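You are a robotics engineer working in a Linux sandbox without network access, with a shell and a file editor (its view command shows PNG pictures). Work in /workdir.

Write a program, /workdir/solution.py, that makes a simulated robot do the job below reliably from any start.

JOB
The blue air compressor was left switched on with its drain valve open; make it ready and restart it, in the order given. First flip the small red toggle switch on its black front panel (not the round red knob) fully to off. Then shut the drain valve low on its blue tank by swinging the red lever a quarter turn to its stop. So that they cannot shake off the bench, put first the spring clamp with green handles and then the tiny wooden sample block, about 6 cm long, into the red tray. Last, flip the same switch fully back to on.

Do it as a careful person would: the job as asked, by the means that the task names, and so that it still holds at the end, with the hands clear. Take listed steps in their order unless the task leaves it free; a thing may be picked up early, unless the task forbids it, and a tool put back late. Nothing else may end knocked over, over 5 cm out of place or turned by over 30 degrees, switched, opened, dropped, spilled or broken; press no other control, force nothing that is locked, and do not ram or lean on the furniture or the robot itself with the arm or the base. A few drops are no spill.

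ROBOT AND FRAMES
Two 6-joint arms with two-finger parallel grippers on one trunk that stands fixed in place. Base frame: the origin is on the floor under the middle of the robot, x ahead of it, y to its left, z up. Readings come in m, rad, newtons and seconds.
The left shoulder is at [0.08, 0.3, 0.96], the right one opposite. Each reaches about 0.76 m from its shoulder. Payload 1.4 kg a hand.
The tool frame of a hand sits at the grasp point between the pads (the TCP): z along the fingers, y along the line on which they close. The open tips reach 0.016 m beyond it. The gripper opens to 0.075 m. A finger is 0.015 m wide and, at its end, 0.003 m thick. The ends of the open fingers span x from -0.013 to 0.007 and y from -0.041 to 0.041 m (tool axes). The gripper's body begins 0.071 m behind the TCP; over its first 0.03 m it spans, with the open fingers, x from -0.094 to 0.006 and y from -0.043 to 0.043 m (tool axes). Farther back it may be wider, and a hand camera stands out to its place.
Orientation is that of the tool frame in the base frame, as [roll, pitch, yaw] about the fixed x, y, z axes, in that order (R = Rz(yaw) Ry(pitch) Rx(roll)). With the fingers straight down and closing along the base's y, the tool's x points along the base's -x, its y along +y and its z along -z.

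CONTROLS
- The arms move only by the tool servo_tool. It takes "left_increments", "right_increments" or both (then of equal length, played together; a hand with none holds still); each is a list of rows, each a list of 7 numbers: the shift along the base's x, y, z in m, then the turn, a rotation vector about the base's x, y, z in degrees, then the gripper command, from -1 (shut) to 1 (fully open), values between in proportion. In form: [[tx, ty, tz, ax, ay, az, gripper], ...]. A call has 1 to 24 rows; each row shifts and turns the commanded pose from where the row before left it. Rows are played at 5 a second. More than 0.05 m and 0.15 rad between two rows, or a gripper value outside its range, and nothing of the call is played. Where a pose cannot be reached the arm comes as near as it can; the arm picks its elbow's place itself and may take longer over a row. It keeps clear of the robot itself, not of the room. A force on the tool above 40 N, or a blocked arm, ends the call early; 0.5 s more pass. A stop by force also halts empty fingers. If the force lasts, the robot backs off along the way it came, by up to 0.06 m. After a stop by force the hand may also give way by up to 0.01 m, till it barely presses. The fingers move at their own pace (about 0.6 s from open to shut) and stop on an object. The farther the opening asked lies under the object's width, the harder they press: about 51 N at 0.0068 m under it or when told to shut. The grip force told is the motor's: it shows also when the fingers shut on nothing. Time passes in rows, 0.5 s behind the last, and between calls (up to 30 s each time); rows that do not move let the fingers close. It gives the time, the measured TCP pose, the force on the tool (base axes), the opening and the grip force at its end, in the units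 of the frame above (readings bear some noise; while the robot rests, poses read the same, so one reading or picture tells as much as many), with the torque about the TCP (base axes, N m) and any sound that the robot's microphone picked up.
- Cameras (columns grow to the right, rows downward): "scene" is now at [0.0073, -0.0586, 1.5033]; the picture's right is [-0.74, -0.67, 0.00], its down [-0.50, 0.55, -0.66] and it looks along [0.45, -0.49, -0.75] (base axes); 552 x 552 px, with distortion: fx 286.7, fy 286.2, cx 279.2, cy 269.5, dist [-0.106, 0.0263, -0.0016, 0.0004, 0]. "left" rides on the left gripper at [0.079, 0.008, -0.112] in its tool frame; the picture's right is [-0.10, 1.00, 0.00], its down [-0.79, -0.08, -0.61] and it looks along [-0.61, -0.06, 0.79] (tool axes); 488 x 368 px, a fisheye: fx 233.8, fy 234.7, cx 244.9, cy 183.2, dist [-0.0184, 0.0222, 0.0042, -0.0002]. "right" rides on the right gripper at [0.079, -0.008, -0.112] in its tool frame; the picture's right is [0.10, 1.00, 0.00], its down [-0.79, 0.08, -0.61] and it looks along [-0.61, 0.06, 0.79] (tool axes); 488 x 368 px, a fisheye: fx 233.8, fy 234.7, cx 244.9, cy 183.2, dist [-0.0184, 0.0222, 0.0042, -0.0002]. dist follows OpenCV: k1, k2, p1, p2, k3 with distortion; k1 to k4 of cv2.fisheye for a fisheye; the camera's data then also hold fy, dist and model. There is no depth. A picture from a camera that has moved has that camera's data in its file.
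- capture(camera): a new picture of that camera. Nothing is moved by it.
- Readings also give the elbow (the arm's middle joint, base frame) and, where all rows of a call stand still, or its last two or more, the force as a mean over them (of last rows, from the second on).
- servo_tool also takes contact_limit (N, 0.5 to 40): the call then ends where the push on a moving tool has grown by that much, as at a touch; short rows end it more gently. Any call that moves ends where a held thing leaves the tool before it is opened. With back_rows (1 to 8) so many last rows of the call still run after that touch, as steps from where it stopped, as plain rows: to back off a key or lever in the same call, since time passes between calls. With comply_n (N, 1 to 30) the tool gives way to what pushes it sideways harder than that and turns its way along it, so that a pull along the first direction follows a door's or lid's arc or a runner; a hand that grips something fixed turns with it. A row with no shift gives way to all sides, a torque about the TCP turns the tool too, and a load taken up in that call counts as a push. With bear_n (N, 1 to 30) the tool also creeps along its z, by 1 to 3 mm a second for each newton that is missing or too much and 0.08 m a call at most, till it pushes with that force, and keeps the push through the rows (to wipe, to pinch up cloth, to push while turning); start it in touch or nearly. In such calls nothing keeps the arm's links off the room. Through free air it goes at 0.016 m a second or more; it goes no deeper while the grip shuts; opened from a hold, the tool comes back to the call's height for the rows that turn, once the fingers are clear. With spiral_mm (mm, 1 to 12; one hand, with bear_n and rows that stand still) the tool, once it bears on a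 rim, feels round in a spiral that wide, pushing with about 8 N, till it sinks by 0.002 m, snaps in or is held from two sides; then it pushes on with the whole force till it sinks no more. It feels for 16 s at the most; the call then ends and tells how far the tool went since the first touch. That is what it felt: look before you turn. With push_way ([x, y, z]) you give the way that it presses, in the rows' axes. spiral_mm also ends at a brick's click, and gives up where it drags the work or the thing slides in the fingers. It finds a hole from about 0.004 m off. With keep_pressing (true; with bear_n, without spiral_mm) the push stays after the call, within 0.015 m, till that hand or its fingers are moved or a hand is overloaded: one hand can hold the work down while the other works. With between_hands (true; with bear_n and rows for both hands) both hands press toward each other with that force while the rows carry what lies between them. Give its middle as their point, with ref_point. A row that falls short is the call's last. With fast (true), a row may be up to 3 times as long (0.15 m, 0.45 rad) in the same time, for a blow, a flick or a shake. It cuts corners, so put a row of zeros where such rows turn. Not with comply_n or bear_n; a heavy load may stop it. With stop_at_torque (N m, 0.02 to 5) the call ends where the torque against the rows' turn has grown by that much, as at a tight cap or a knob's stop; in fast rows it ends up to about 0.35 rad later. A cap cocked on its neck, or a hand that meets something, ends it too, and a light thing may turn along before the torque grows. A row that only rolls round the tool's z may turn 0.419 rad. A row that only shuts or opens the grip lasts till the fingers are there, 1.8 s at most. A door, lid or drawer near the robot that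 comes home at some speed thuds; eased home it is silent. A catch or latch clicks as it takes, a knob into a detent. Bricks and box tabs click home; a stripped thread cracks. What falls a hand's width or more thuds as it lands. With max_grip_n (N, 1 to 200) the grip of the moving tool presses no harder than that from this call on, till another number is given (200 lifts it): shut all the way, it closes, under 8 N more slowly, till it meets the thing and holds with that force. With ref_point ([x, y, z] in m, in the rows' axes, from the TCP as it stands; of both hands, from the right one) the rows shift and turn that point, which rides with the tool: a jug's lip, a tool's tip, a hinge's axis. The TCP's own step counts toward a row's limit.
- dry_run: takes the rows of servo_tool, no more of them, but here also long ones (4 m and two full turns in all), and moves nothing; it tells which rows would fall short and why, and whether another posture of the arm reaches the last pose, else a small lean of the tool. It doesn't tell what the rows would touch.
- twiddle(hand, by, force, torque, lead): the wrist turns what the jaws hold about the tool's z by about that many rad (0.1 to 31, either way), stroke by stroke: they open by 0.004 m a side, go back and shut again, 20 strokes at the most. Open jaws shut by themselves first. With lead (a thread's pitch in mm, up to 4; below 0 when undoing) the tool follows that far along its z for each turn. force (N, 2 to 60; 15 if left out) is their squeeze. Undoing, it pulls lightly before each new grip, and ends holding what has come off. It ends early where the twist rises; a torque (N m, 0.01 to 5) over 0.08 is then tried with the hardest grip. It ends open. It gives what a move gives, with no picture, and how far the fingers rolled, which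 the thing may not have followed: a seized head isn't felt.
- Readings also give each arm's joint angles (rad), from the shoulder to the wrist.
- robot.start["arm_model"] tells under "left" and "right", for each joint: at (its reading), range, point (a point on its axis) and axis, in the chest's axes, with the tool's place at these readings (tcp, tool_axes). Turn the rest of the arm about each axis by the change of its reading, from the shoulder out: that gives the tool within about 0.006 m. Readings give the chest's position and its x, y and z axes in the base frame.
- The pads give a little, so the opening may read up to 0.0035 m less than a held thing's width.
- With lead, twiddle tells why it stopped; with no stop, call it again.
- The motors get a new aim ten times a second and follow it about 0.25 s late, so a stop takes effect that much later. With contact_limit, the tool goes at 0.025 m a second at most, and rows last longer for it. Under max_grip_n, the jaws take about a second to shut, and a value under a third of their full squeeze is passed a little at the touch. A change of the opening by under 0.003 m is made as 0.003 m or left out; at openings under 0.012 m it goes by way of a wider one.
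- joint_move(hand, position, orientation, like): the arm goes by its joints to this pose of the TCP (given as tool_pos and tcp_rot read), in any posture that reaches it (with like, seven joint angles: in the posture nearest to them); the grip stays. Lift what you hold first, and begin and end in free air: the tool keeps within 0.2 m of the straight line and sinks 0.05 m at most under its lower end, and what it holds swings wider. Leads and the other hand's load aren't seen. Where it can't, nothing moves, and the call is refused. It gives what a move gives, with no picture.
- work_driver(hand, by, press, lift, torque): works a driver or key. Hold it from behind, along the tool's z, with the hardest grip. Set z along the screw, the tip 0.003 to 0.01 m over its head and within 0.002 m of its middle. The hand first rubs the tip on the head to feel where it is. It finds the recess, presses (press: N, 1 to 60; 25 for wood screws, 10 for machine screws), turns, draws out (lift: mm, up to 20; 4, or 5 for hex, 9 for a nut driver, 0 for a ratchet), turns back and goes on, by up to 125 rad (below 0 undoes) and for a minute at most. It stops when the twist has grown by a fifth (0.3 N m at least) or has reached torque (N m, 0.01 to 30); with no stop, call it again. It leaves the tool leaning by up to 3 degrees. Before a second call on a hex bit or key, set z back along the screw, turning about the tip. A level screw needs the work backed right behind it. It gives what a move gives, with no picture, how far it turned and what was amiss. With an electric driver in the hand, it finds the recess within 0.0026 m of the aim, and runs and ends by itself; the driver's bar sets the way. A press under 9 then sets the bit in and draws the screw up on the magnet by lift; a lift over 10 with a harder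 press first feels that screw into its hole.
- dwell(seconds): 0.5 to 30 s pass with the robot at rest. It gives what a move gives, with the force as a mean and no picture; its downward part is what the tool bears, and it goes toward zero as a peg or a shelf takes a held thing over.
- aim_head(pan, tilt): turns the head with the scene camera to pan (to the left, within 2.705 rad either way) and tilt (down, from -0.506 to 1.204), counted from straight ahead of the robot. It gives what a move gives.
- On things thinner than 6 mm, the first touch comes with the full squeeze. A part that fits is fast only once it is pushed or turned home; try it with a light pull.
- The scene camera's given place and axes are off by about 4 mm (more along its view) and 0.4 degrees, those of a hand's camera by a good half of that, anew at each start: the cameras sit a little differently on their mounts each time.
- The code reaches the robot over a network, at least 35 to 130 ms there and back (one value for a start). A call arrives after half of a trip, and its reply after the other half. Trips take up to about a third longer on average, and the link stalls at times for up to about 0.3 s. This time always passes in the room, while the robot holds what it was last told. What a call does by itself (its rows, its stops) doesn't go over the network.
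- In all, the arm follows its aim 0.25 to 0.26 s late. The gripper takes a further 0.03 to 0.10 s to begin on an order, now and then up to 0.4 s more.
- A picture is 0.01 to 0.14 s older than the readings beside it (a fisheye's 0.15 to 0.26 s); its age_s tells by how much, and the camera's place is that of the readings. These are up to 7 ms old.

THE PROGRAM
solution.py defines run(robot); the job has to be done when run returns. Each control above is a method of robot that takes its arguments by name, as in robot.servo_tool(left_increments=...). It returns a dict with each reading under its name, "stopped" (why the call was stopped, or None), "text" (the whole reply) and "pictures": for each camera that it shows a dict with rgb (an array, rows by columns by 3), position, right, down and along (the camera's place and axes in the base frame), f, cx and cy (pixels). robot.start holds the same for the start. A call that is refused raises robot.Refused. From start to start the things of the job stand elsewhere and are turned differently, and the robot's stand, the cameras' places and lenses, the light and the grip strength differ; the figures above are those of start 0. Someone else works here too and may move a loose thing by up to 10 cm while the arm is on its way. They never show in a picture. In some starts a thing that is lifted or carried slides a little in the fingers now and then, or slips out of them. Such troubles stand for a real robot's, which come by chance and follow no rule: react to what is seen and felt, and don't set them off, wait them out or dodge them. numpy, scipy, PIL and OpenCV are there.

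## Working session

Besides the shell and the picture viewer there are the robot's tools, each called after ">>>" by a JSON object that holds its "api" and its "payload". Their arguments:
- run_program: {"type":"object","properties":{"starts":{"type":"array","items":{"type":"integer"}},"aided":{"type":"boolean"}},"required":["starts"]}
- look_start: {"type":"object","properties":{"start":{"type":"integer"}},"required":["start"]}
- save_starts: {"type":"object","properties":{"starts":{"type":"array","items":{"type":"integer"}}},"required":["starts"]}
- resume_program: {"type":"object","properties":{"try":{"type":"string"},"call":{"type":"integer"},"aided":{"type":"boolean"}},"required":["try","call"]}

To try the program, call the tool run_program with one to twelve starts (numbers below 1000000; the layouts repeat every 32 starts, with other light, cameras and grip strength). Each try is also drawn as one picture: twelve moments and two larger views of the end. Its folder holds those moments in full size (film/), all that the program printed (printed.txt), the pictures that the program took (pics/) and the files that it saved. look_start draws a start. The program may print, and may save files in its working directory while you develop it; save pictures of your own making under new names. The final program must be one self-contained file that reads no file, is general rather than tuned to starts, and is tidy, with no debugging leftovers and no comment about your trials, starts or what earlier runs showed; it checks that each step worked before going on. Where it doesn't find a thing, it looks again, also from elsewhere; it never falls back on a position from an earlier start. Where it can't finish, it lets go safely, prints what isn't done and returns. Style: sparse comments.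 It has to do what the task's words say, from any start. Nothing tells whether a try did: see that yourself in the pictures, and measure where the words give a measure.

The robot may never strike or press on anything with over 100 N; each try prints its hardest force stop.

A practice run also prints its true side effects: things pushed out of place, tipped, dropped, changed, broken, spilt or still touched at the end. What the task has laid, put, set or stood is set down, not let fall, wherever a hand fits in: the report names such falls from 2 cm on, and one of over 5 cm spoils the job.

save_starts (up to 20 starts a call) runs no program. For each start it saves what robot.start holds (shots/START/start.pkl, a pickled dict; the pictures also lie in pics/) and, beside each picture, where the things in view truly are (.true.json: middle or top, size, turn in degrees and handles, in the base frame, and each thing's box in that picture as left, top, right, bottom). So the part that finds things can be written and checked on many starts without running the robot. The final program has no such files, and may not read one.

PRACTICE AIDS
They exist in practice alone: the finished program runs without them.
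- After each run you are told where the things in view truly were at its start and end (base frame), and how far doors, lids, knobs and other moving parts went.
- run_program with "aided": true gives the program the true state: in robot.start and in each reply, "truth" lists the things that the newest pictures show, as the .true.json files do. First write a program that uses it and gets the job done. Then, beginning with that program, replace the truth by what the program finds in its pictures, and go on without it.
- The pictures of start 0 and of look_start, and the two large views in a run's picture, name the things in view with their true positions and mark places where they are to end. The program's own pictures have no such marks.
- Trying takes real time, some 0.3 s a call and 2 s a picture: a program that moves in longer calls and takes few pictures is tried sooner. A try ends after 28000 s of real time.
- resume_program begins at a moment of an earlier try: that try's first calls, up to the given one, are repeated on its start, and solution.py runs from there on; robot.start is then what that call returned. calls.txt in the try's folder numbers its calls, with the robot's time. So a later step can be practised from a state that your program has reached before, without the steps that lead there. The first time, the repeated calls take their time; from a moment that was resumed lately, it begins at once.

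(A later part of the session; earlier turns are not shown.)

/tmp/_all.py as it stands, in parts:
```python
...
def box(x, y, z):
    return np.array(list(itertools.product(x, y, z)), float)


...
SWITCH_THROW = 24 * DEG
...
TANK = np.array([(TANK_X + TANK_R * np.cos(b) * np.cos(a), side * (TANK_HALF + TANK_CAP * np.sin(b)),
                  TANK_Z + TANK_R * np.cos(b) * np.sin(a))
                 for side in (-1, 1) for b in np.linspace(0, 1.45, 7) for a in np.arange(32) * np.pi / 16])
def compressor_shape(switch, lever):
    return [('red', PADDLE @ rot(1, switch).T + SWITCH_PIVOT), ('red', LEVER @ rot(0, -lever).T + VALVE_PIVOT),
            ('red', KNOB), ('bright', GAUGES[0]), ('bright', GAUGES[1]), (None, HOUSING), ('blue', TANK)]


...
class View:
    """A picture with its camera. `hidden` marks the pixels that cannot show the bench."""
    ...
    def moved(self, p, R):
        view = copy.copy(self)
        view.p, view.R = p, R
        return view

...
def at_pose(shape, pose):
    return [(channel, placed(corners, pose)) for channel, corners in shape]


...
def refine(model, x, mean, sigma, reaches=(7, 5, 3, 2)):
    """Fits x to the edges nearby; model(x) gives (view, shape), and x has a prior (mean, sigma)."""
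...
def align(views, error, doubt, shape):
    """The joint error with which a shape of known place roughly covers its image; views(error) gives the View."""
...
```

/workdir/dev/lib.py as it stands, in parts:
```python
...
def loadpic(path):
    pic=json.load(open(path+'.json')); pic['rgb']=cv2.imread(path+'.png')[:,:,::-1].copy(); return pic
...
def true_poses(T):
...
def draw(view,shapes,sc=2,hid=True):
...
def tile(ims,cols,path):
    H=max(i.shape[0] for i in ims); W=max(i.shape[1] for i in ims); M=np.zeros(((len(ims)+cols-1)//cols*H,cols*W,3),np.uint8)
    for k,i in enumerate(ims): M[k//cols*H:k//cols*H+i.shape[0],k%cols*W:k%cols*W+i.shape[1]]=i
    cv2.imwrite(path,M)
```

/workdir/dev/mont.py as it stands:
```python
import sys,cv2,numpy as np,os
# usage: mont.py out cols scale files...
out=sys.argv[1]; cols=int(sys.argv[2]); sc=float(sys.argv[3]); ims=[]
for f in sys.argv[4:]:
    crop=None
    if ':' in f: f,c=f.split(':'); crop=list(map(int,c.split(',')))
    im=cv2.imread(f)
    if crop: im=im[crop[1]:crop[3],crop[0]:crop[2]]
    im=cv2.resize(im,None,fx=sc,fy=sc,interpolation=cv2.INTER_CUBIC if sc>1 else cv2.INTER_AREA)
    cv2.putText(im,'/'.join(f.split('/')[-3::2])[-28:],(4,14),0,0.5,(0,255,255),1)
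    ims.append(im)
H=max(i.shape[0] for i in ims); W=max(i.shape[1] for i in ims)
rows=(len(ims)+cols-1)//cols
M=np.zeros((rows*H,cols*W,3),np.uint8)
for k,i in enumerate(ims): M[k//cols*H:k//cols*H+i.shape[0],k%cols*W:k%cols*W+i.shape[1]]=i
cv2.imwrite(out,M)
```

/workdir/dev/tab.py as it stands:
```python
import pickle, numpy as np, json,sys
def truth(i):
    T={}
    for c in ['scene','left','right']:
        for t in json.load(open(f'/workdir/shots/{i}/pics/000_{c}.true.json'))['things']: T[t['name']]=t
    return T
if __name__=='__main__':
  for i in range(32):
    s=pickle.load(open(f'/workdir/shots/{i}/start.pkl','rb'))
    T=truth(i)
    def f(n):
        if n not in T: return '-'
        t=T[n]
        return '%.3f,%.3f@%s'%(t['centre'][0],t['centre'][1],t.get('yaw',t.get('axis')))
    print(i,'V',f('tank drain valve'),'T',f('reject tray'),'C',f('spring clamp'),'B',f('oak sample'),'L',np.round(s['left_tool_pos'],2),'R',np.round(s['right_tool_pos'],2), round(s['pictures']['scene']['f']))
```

```bash
cd /workdir/runs && for d in $(ls -d * | tail -3); do echo $d; grep -v ' go \|capture' $d/trace.txt | cut -c1-150; done
```

```text
006_start1
[  3   3.8]  travel left 4 cost 0.14 margin 0.040
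[  6   9.7] look [  6. -11.  21. -29.   5.   9.] dp [-2.  3.  3.] angles [28.9 89.1] true 23.9 90.0 [1.  1.  1.  1.  0.9 0.  0.8]
[ 11  13.7] look [  0. -10.  39. -61.  -4.   8.] dp [-2.  1.  1.] angles [26.4 88.5] true 23.9 90.0 [1.  1.  1.  1.  0.9 0.  0.8]
[ 13  15.9] tip [  4.1 -42.2  81.7]
[ 14  16.7] push 1 [  2.8 -46.1  83. ] lag [-5.  2. -0. -1.  6.  0.] [ 4.   0.  -0.9]
[ 15  17.5] push 2 [  2.1 -48.   83. ] lag [-11.   2.  -3.   1.  18.   0.] [5.8 1.6 0.1]
[ 16  18.3] push 3 [  1.7 -48.5  81.4] lag [-20.   1.  -2.  -4.  32.  -0.] [-2.7  1.9 -0.8]
[ 17  19.1] push 4 [  2.1 -49.3  82.3] lag [-27.   0.  -1.  -1.  48.   1.] [-2.7  2.9 -0.1]
[ 18  20.0] push 5 [  1.6 -49.8  82.8] lag [-35.   2.  -4.  -1.  63.   4.] [2.1 4.7 0.7]
[ 19  20.8] push 6 [  2.7 -50.8  84.7] lag [-42.  -1.   8.  -7.  77.  -0.] [-7.7  5.9 -1. ]
[ 20  21.6] push 7 [  2.5 -51.3  85.7] lag [-50.   1.   4.  -2.  92.   0.] [0.8 6.4 0.4]
[ 21  22.4] push 8 [  2.5 -51.9  85.9] lag [-58.   0.   9.  -9. 106.  -1.] [-4.5  7.9 -0.7]
[ 22  23.2] push 10 [  2.  -53.2  86. ] lag [-74.   1.   6.  -8. 136.  -2.] [2.2 9.6 0.7]
[ 23  24.1] push 12 [  1.7 -54.3  85.9] lag [-90.   0.   6.  -9. 163.  -2.] [-6.4 11.2 -1.1]
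[ 24  24.9] push 14 [  1.1 -55.6  86.2] lag [-105.    2.   -0.   -2.  194.   -2.] [ 5.3 11.4 -0.2]
[ 25  26.2]    ! servo_tool {'stops so far': 1, 'stopped in row 1 (left hand)': 'the arm was blocked (hand on something outside); the commanded pose i
[ 25  26.2] STOPPED stopped in row 1 (left hand): the arm was blocked (hand on something outside); the commanded pose is now the measured one
[ 25  26.2] push 16 [  5.3 -49.3  84.3] lag [0. 0. 0. 0. 0. 0.] [-1.   1.7 -0.1]
[ 26  28.9]    ! servo_tool {'stops so far': 2, 'stopped in row 8 (left hand)': 'the arm was blocked (hand on something outside); the commanded pose i
[ 26  28.9] STOPPED stopped in row 8 (left hand): the arm was blocked (hand on something outside); the commanded pose is now the measured one
[ 26  28.9] push 18 [  6.3 -50.9  82. ] lag [0. 0. 0. 0. 0. 0.] [-4.6  1.7 -0.3]
[ 27  31.9]    ! servo_tool {'stops so far': 3, 'stopped in row 9 (left hand)': 'the arm was blocked (hand on something outside); the commanded pose i
[ 27  31.9] STOPPED stopped in row 9 (left hand): the arm was blocked (hand on something outside); the commanded pose is now the measured one
[ 27  31.9] push 20 [  6.8 -55.7  80.8] lag [0. 0. 0. 0. 0. 0.] [-2.6  0.7 -2. ]
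[ 28  32.7]    ! servo_tool {'stops so far': 3} None
[ 29  33.8]    ! dwell {'stops so far': 3} None
[ 30  33.8] look [ -2. -14.  53. -72. -21.  12.] dp [-1.  2. -0.] angles [25.1 77.3] true 23.9 78.9 [1.  1.  0.9 0.8 0.8 0.  0.6]
[ 31  35.3]    ! servo_tool {'stops so far': 3} None
[ 31  35.3]  travel left 3 cost 0.08 margin 0.016
[ 32  36.9]    ! servo_tool {'stops so far': 3} None
[ 33  38.0]    ! dwell {'stops so far': 3} None
[ 34  38.0] look [ -8. -25.  51. -53. -20.   3.] dp [-6. -0.  3.] angles [25.8 78.2] true 23.9 78.9 [1.  1.  1.  1.  0.  0.  0.7]
[ 35  39.3]    ! servo_tool {'stops so far': 3} None
[ 36  40.3]    ! servo_tool {'stops so far': 3} None
[ 37  41.2]    ! servo_tool {'stops so far': 3} None
[ 37  41.2] tip [-13.2 -90.5 201.5]
[ 38  42.2]    ! servo_tool {'stops so far': 3} None
[ 38  42.2] push 1 [ -18.5 -100.7  196.6] lag [  1.   8.   3.  10. -58.   5.] [-2.8 -0.4  1.8]
[ 39  43.0]    ! servo_tool {'stops so far': 3} None
[ 39  43.0] push 2 [ -19.2 -101.   192.5] lag [  1.  15.   4.  32. -60.   6.] [-8.2  1.5  0.7]
[ 40  43.9]    ! servo_tool {'stops so far': 3} None
[ 40  43.9] push 3 [ -19.4 -100.1  192.7] lag [ -0.  25.   6.  60. -62.   9.] [ 2.  -0.2  3.1]
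[ 41  44.7]    ! servo_tool {'stops so far': 3} None
[ 41  44.7] push 4 [-19.2 -99.9 191.3] lag [ -1.  32.  14.  80. -64.  12.] [-3.7  1.7  2. ]
[ 42  45.8]    ! servo_tool {'stops so far': 3} None
[ 42  45.8] push 5 [-18.9 -98.4 190.4] lag [ -3.  40.  18. 106. -65.  15.] [-8.1  1.3  3.4]
[ 43  46.6]    ! servo_tool {'stops so far': 3} None
[ 43  46.6] push 6 [ -19.5 -100.1  190.2] lag [ -1.  49.  25. 127. -66.  19.] [ 0.5 -0.7  5. ]
[ 44  47.9]    ! servo_tool {'stops so far': 4, 'stopped in row 1 (left hand)': 'the arm was blocked (hand on something outside); the commanded pose i
[ 44  47.9] STOPPED stopped in row 1 (left hand): the arm was blocked (hand on something outside); the commanded pose is now the measured one
[ 44  47.9] push 7 [ -18.4 -100.   197.5] lag [0. 0. 0. 0. 0. 0.] [-0.4  0.1  0.4]
[ 45  50.2]    ! servo_tool {'stops so far': 5, 'stopped in row 6 (left hand)': 'the arm was blocked (hand on something outside); the commanded pose i
[ 45  50.2] STOPPED stopped in row 6 (left hand): the arm was blocked (hand on something outside); the commanded pose is now the measured one
[ 45  50.2] push 8 [ -17.9 -100.9  199.8] lag [0. 0. 0. 0. 0. 0.] [0.4 0.2 0. ]
[ 46  53.0]    ! servo_tool {'stops so far': 6, 'stopped in row 8 (left hand)': 'the arm was blocked (hand on something outside); the commanded pose i
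[ 46  53.0] STOPPED stopped in row 8 (left hand): the arm was blocked (hand on something outside); the commanded pose is now the measured one
[ 46  53.0] push 10 [ -17.4 -101.2  198.4] lag [0. 0. 0. 0. 0. 0.] [-0.6 -0.1  0.6]
[ 47  56.0]    ! servo_tool {'stops so far': 7, 'stopped in row 9 (left hand)': 'the arm was blocked (hand on something outside); the commanded pose i
[ 47  56.0] STOPPED stopped in row 9 (left hand): the arm was blocked (hand on something outside); the commanded pose is now the measured one
[ 47  56.0] push 12 [ -18.  -101.3  192.2] lag [0. 0. 0. 0. 0. 0.] [-6.3  2.5 -0.5]
[ 48  59.1]    ! servo_tool {'heard': 'click', 'stops so far': 8, 'stopped in row 10 (left hand)': 'the arm was blocked (hand on something outside); t
[ 48  59.1] STOPPED stopped in row 10 (left hand): the arm was blocked (hand on something outside); the commanded pose is now the measured one
[ 48  59.1] push 14 [ -20.1 -102.4  172.1] lag [0. 0. 0. 0. 0. 0.] [-7.4  1.3 -1.8]
[ 49  59.9]    ! servo_tool {'stops so far': 8} None
[ 50  61.0]    ! servo_tool {'stops so far': 8} None
[ 51  62.1]    ! dwell {'stops so far': 8} None
[ 52  62.1] look [ -9. -13.  50. -69. -27.   5.] dp [-5.  0.  1.] angles [-25.   76.6] true -24.0 78.9 [1.  1.  1.  1.  0.5 0.  0.6]
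006_start4
[  3   3.5]  travel left 4 cost 0.14 margin 0.041
[  6   9.0] look [  8.  30. -16.  32.  -7. -18.] dp [  3.   6. -17.] angles [14.5 88. ] true 24.0 90.0 [1.  1.  1.  1.  0.9 0.  0.6]
[ 10  12.0] look [ 16.  37. -33.  42.  23. -15.] dp [  4.   6. -16.] angles [24.1 86.9] true 23.9 90.0 [1.  1.  1.  0.9 0.9 0.  0.7]
[ 11  13.2] tip [  3.  -41.6  82.8]
[ 12  14.0] push 1 [  1.5 -46.5  83.8] lag [-4.  0. -2.  3.  5. -0.] [ 4.9 -1.2  0.5]
[ 13  14.8] push 2 [  0.8 -48.5  82.5] lag [-10.  -0.  -8.  11.  20.   1.] [-4.8  1.8  0.3]
[ 14  15.5] push 3 [  0.8 -49.2  82.7] lag [-17.  -0.  -7.   9.  37.   1.] [-0.9  2.5 -0.7]
[ 15  16.3] push 4 [  0.5 -49.9  83.5] lag [-25.   1.  -7.   5.  51.   2.] [9.7 2.  0.3]
[ 16  17.1] push 5 [  0.4 -50.6  83.4] lag [-32.   0.  -4.  -0.  65.   1.] [ 2.3  3.6 -0.1]
[ 17  17.8] push 6 [  0.3 -51.5  83.3] lag [-40.  -1.  -4.   0.  80.   1.] [4.2 5.2 0.4]
[ 18  18.6] push 7 [  0.2 -52.2  83.7] lag [-47.  -0.  -4.  -2.  96.   1.] [5.7 4.3 0.3]
[ 19  19.4] push 8 [  0.1 -53.2  83.7] lag [-54.  -1.  -3.  -4. 112.   2.] [ 4.7  6.  -0.4]
[ 20  20.1] push 10 [ -0.4 -54.2  83.9] lag [-70.  -0.  -5.  -5. 140.   1.] [3.1 7.7 0.7]
[ 21  21.4]    ! servo_tool {'stops so far': 1, 'stopped in row 1 (left hand)': 'the arm was blocked (hand on something outside); the commanded pose i
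[ 21  21.4] STOPPED stopped in row 1 (left hand): the arm was blocked (hand on something outside); the commanded pose is now the measured one
[ 21  21.4] push 12 [  2.3 -48.6  82. ] lag [0. 0. 0. 0. 0. 0.] [-1.8  0.9 -0.2]
[ 22  23.6]    ! servo_tool {'stops so far': 2, 'stopped in row 6 (left hand)': 'the arm was blocked (hand on something outside); the commanded pose i
[ 22  23.6] STOPPED stopped in row 6 (left hand): the arm was blocked (hand on something outside); the commanded pose is now the measured one
[ 22  23.6] push 14 [  3.6 -49.1  81.6] lag [0. 0. 0. 0. 0. 0.] [ 3.1 -0.8 -1.5]
[ 23  26.1]    ! servo_tool {'stops so far': 3, 'stopped in row 7 (left hand)': 'the arm was blocked (hand on something outside); the commanded pose i
[ 23  26.1] STOPPED stopped in row 7 (left hand): the arm was blocked (hand on something outside); the commanded pose is now the measured one
[ 23  26.1] push 16 [  5.  -50.   80.2] lag [0. 0. 0. 0. 0. 0.] [-6.5  2.1 -0.1]
[ 24  28.8]    ! servo_tool {'stops so far': 4, 'stopped in row 8 (left hand)': 'the arm was blocked (hand on something outside); the commanded pose i
[ 24  28.8] STOPPED stopped in row 8 (left hand): the arm was blocked (hand on something outside); the commanded pose is now the measured one
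[ 24  28.8] push 18 [  6.3 -50.5  79.3] lag [0. 0. 0. 0. 0. 0.] [-9.3  2.3 -1. ]
[ 25  31.6]    ! servo_tool {'stops so far': 5, 'stopped in row 9 (left hand)': 'the arm was blocked (hand on something outside); the commanded pose i
[ 25  31.6] STOPPED stopped in row 9 (left hand): the arm was blocked (hand on something outside); the commanded pose is now the measured one
[ 25  31.6] push 20 [  6.5 -51.   76.4] lag [0. 0. 0. 0. 0. 0.] [-7.1  3.2  0.4]
[ 26  32.4]    ! servo_tool {'stops so far': 5} None
[ 27  33.5]    ! dwell {'stops so far': 5} None
[ 28  33.5] look [ 22.  42. -59.  74.  24.  -1.] dp [  5.  11. -17.] angles [26.1 87.8] true 23.9 89.3 [1.  1.  1.  0.9 0.8 0.  0.6]
[ 29  34.9]    ! servo_tool {'stops so far': 5} None
[ 29  34.9]  travel left 3 cost 0.08 margin 0.016
[ 30  36.3]    ! servo_tool {'stops so far': 5} None
[ 31  37.4]    ! dwell {'stops so far': 5} None
[ 32  37.4] look [ 23.  32. -51.  92.  38. -16.] dp [  9.   6. -17.] angles [21.6 89.2] true 23.9 89.3 [1.  1.  0.9 1.  0.  0.  0.7]
[ 33  38.5]    ! servo_tool {'stops so far': 5} None
[ 34  39.3]    ! servo_tool {'stops so far': 5} None
[ 34  39.3] tip [-13.1 -89.8 198.4]
[ 35  40.3]    ! servo_tool {'stops so far': 5} None
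[ 35  40.3] push 1 [ -19.  -101.3  195.8] lag [ -0.   8.   9.   9. -69.   1.] [-7.1  1.8 -1.1]
[ 36  41.0]    ! servo_tool {'stops so far': 5} None
[ 36  41.0] push 2 [ -19.3 -103.2  194.5] lag [  3.  15.  15.  33. -67.   6.] [ 3.3 -0.5  2.1]
[ 37  41.8]    ! servo_tool {'stops so far': 5} None
[ 37  41.8] push 3 [ -19.3 -102.3  193.3] lag [  1.  23.  20.  59. -71.   7.] [-2.3  0.5  2. ]
[ 38  42.6]    ! servo_tool {'stops so far': 5} None
[ 38  42.6] push 4 [ -19.  -102.1  192.7] lag [  1.  30.  28.  81. -72.  12.] [ 2.6 -0.3  4.4]
[ 39  43.3]    ! servo_tool {'stops so far': 5} None
[ 39  43.3] push 5 [ -19.2 -102.9  191.6] lag [  2.  37.  35. 103. -70.  17.] [1.9 0.  4.8]
[ 40  44.1]    ! servo_tool {'stops so far': 5} None
[ 40  44.1] push 6 [ -19.4 -103.5  190.1] lag [  3.  45.  39. 129. -71.  17.] [ 0.7 -0.9  7.3]
[ 41  44.9]    ! servo_tool {'stops so far': 5} None
[ 41  44.9] push 7 [ -19.5 -103.4  189.4] lag [  3.  53.  44. 154. -71.  20.] [-1.8  0.1  7. ]
[ 42  45.6]    ! servo_tool {'heard': 'click', 'stops so far': 5} None
[ 42  45.6] push 8 [ -23.5 -103.6  168.2] lag [  3.  59.  32. 139. -76.  22.] [-3.3  1.4  5.9]
[ 43  47.2]    ! servo_tool {'stops so far': 5} None
[ 44  48.2]    ! servo_tool {'stops so far': 5} None
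[ 45  49.2]    ! dwell {'stops so far': 5} None
[ 46  49.2] look [ 26.  31. -40.  77.  41. -12.] dp [  9.   7. -18.] angles [-23.5  88.7] true -24.0 89.3 [1.  1.  0.  1.  0.1 0.  0.6]
006_start6
[  3   2.7]  travel left 3 cost 0.12 margin 0.023
[  6   7.9] look [  5. -21.  20. -19.  -4. -30.] dp [-2.  4.  8.] angles [18.8 91.5] true 24.0 90.0 [1.  1.  1.  1.  1.  0.  0.4]
[ 11  11.7] look [  2. -23.  41. -42.   2. -25.] dp [-5.  1.  6.] angles [26.2 89.2] true 23.9 90.0 [1.  1.  1.  0.8 0.9 0.  0.6]
[ 14  14.5] tip [  4.9 -43.   83.4]
[ 15  15.2] push 1 [  3.9 -46.6  84.2] lag [-5. -1. -2.  7.  4. -0.] [-5.6  0.6 -0.9]
[ 16  16.0] push 2 [  2.2 -50.7  83.9] lag [-9. -1. -1.  0. 12. -1.] [-1.5  1.5 -0.3]
[ 17  16.8] push 3 [  1.8 -51.1  84.1] lag [-16.   0.  -1.  -4.  26.  -3.] [-2.8  2.7 -0.8]
[ 18  17.5] push 4 [  1.7 -51.6  84.3] lag [-23.   0.  -1.  -6.  42.  -2.] [-0.3  3.3 -0.9]
[ 19  18.3] push 5 [  1.8 -52.2  84.6] lag [-30.  -0.  -2.  -4.  58.  -0.] [ 1.5  4.1 -0.8]
[ 20  19.1] push 6 [  1.4 -52.9  84.2] lag [-37.  -0.  -2.  -9.  72.  -4.] [-2.5  5.5 -0.2]
[ 21  19.8] push 7 [  1.3 -53.3  84.2] lag [-45.  -0.  -2. -10.  88.  -4.] [-2.7  6.4  0.2]
[ 22  20.6] push 8 [  1.  -54.   84.3] lag [-52.  -0.  -3. -12. 101.  -1.] [-2.2  7.1  0.3]
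[ 23  21.4] push 10 [  1.2 -54.8  85.4] lag [-68.  -1.  -4.  -8. 128.  -3.] [-3.9  9.4 -0.4]
[ 24  22.1] push 12 [  2.1 -56.6  89.3] lag [-81.  -1.  -4.   3. 160.  -2.] [ 5.   9.1 -0.6]
[ 25  22.9] push 14 [  1.9 -57.3  89.7] lag [-96.  -0.  -4.  -2. 189.  -2.] [ 1.5 11.1  0.9]
[ 26  23.6] push 16 [  1.5 -58.8  90.7] lag [-110.    0.   -6.   -0.  220.   -2.] [ 4.8 14.  -1. ]
[ 27  24.9]    ! servo_tool {'stops so far': 1, 'stopped in row 1 (left hand)': 'the arm was blocked (hand on something outside); the commanded pose i
[ 27  24.9] STOPPED stopped in row 1 (left hand): the arm was blocked (hand on something outside); the commanded pose is now the measured one
[ 27  24.9] push 18 [  5.4 -52.5  88.8] lag [0. 0. 0. 0. 0. 0.] [-6.5  1.9  2.5]
[ 28  27.6]    ! servo_tool {'stops so far': 2, 'stopped in row 8 (left hand)': 'the arm was blocked (hand on something outside); the commanded pose i
[ 28  27.6] STOPPED stopped in row 8 (left hand): the arm was blocked (hand on something outside); the commanded pose is now the measured one
[ 28  27.6] push 20 [  5.6 -57.4  87.5] lag [0. 0. 0. 0. 0. 0.] [ 1.2  0.3 -1.8]
[ 29  28.3]    ! servo_tool {'stops so far': 2} None
[ 30  29.4]    ! dwell {'stops so far': 2} None
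[ 31  29.4] look [  8. -26.  47. -43.  -2. -10.] dp [-4.  6.  5.] angles [18.  79.5] true 23.9 81.4 [1.  1.  1.  0.4 0.8 0.  0.4]
[ 32  30.8]    ! servo_tool {'stops so far': 2} None
[ 32  30.8]  travel left 3 cost 0.07 margin 0.016
[ 33  32.4]    ! servo_tool {'stops so far': 2} None
[ 34  33.4]    ! dwell {'stops so far': 2} None
[ 35  33.4] look [  3. -27.  45. -49.  10. -17.] dp [-7.  3.  7.] angles [28.  80.3] true 23.9 81.4 [1.  1.  1.  1.  0.  0.  0.5]
[ 36  34.6]    ! servo_tool {'stops so far': 2} None
[ 37  35.3]    ! servo_tool {'stops so far': 2} None
[ 38  36.1]    ! servo_tool {'stops so far': 2} None
[ 38  36.1] tip [-13.5 -89.8 200.8]
[ 39  36.9]    ! servo_tool {'stops so far': 2} None
[ 39  36.9] push 1 [-18.5 -98.4 196.3] lag [ -0.   8.   0.  17. -53.   3.] [-2.2  0.5  1. ]
[ 40  37.6]    ! servo_tool {'stops so far': 2} None
[ 40  37.6] push 2 [-18.4 -97.4 192.5] lag [ -2.  15.   6.  31. -52.   4.] [-0.4  0.9  2.5]
[ 41  38.4]    ! servo_tool {'stops so far': 2} None
[ 41  38.4] push 3 [-19.  -98.5 192.1] lag [ -0.  23.  13.  54. -54.   9.] [1.  0.2 3.5]
[ 42  39.2]    ! servo_tool {'stops so far': 2} None
[ 42  39.2] push 4 [-18.6 -97.1 191.8] lag [ -2.  31.  18.  78. -55.  13.] [0.1 0.6 2.3]
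[ 43  39.9]    ! servo_tool {'stops so far': 2} None
[ 43  39.9] push 5 [-19.3 -98.5 190.8] lag [  1.  39.  22. 102. -52.  16.] [ 2.1 -0.6  4. ]
[ 44  40.7]    ! servo_tool {'stops so far': 2} None
[ 44  40.7] push 6 [-19.2 -98.3 189.3] lag [  0.  46.  29. 124. -55.  19.] [-1.   1.1  4.3]
[ 45  42.0]    ! servo_tool {'heard': 'click', 'stops so far': 3, 'stopped in row 1 (left hand)': 'the arm was blocked (hand on something outside); th
[ 45  42.0] STOPPED stopped in row 1 (left hand): the arm was blocked (hand on something outside); the commanded pose is now the measured one
[ 45  42.0] push 7 [ -20.9 -100.3  183.8] lag [0. 0. 0. 0. 0. 0.] [ 4.1 -2.   0.4]
[ 46  43.6]    ! servo_tool {'stops so far': 3} None
[ 46  43.6] push 8 [-20.5 -95.5 168.3] lag [  3.  54.  38. 117. -33.  17.] [-10.2   2.3   5.6]
[ 47  45.2]    ! servo_tool {'stops so far': 3} None
[ 48  46.1]    ! servo_tool {'stops so far': 3} None
[ 49  47.2]    ! dwell {'stops so far': 3} None
[ 50  47.2] look [  5. -24.  45. -50.   8. -10.] dp [-6.  4.  6.] angles [-25.8  81.1] true -24.0 81.4 [1.  1.  0.  1.  0.7 0.  0.5]
```

```bash
cd /workdir
ls runs/006_start1/pics runs/004_start4/pics | head -60 | tr '\n' ' '; python dev/mont.py pics/m.png 3 3 runs/006_start1/pics/003_left.png:220,60,400,220 runs/006_start1/pics/005_left.png:280,90,460,250 runs/005_start4/pics/015_left.png:190,60,370,220 2>&1 | tail -1
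```

```text
runs/004_start4/pics: 000_left.json 000_left.png 000_right.json 000_right.png 000_scene.json 000_scene.png 040_left.json 040_left.png 042_left.json 042_left.png 044_left.json 044_left.png 047_left.json 047_left.png 049_left.json 049_left.png 051_left.json 051_left.png 054_left.json 054_left.png 056_left.json 056_left.png 059_left.json 059_left.png 061_left.json 061_left.png 065_scene.json 065_scene.png 067_scene.json 067_scene.png 071_scene.json 071_scene.png 073_scene.json 073_scene.png 075_left.json 075_left.png 078_left.json 078_left.png 080_left.json 080_left.png 081_left.json 081_left.png 082_left.json 082_left.png 084_left.json 084_left.png  runs/006_start1/pics: 000_left.json 000_left.png 000_right.json 000_right.png 000_scene.json 000_scene.png 007_left.json 007_left.png 013_left.json 013_left.png 035_left.json TypeError: 'NoneType' object is not subscriptable
```

```bash
cd /workdir && ls runs/005_start4/pics/*left.png | tr '\n' ' '; python dev/mont.py pics/m.png 3 2.5 runs/006_start1/pics/013_left.png:200,50,400,230 runs/006_start1/pics/035_left.png:200,50,400,230 $(ls runs/005_start4/pics/*left.png | tail -1):180,50,380,230 runs/004_start4/pics/065_scene.png:170,200,370,380 runs/004_start4/pics/067_scene.png:170,200,370,380 runs/004_start4/pics/073_scene.png:170,200,370,380
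```

```text
runs/005_start4/pics/000_left.png runs/005_start4/pics/007_left.png runs/005_start4/pics/011_left.png runs/005_start4/pics/015_left.png runs/005_start4/pics/025_left.png runs/005_start4/pics/031_left.png runs/005_start4/pics/036_left.png runs/005_start4/pics/042_left.png runs/005_start4/pics/050_left.png runs/005_start4/pics/055_left.png runs/005_start4/pics/059_left.png runs/005_start4/pics/064_left.png runs/005_start4/pics/070_left.png runs/005_start4/pics/075_left.png runs/005_start4/pics/081_left.png runs/005_start4/pics/084_left.png 
```

View /workdir/pics/m.png

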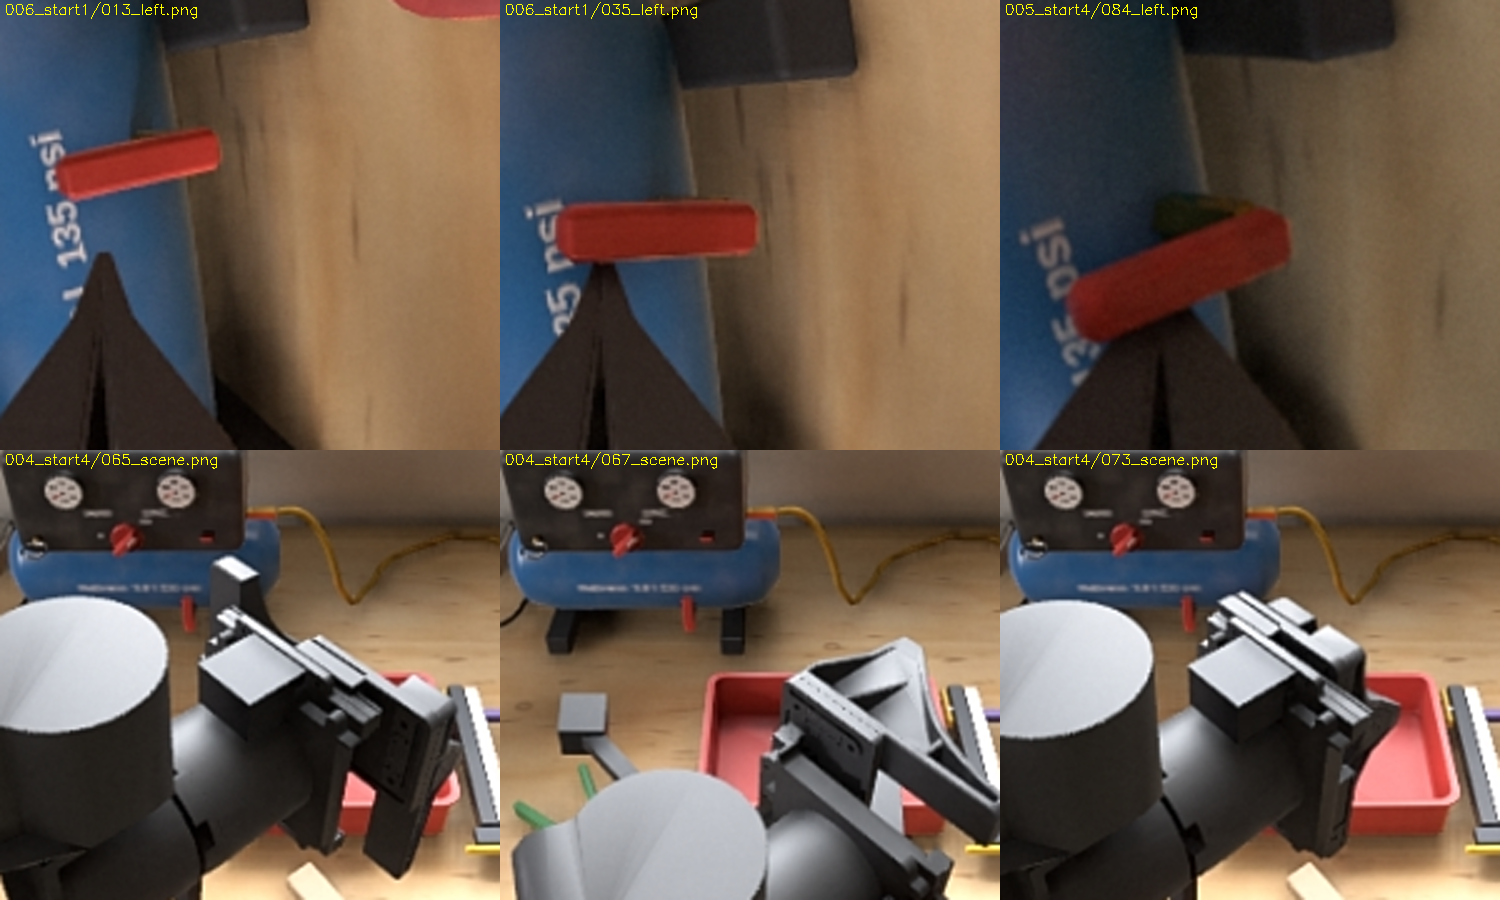

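```bash
cd /workdir/dev && cat > t6.py <<'E'
from lib import *
ims=[]; V=[]
for run,n in (('005_start4','055'),('005_start4','059'),('005_start4','007'),('006_start1','007'),('006_start1','013'),('004_start4','061')):
    c=true_poses(truth(int(run.split('start')[1])))['compressor']
    v=View(loadpic(f'/workdir/runs/{run}/pics/{n}_left')); sh=at_pose(compressor_shape(SWITCH_THROW,np.pi/2),c)
    views=lambda x,v=v: v.moved(v.p+x[:3],Rotation.from_rotvec(x[3:]).as_matrix()@v.R); sg=np.r_[[.012]*3,[.06]*3]
    x=align(views,np.zeros(6),sg,sh); x=refine(lambda x:(views(x),sh),x,np.zeros(6),sg,(8,6,4,3,2)); V.append((views(x),c))
m=np.array([0.012,-0.103,-0.077,0.03])
foot=lambda m,c: at_pose([(None,TANK),('dark',box((m[0],0.14),(m[1],m[2]),(0,m[3])))],c)
for v,c in V:
    x=refine(lambda x:(v,foot(x,c)),m,m,[.006]*4,(10,8,6,4,3)); print(x); ims.append(draw(v,[foot(x,c)],1))
tile(ims,3,'/workdir/pics/z.png')
E
python t6.py
```

```text
[ 0.012 -0.103 -0.077  0.03 ]
[ 0.012 -0.103 -0.077  0.03 ]
[ 0.012 -0.103 -0.077  0.03 ]
[ 0.012 -0.103 -0.077  0.03 ]
[ 0.012 -0.103 -0.077  0.03 ]
[ 0.012 -0.103 -0.077  0.03 ]
```

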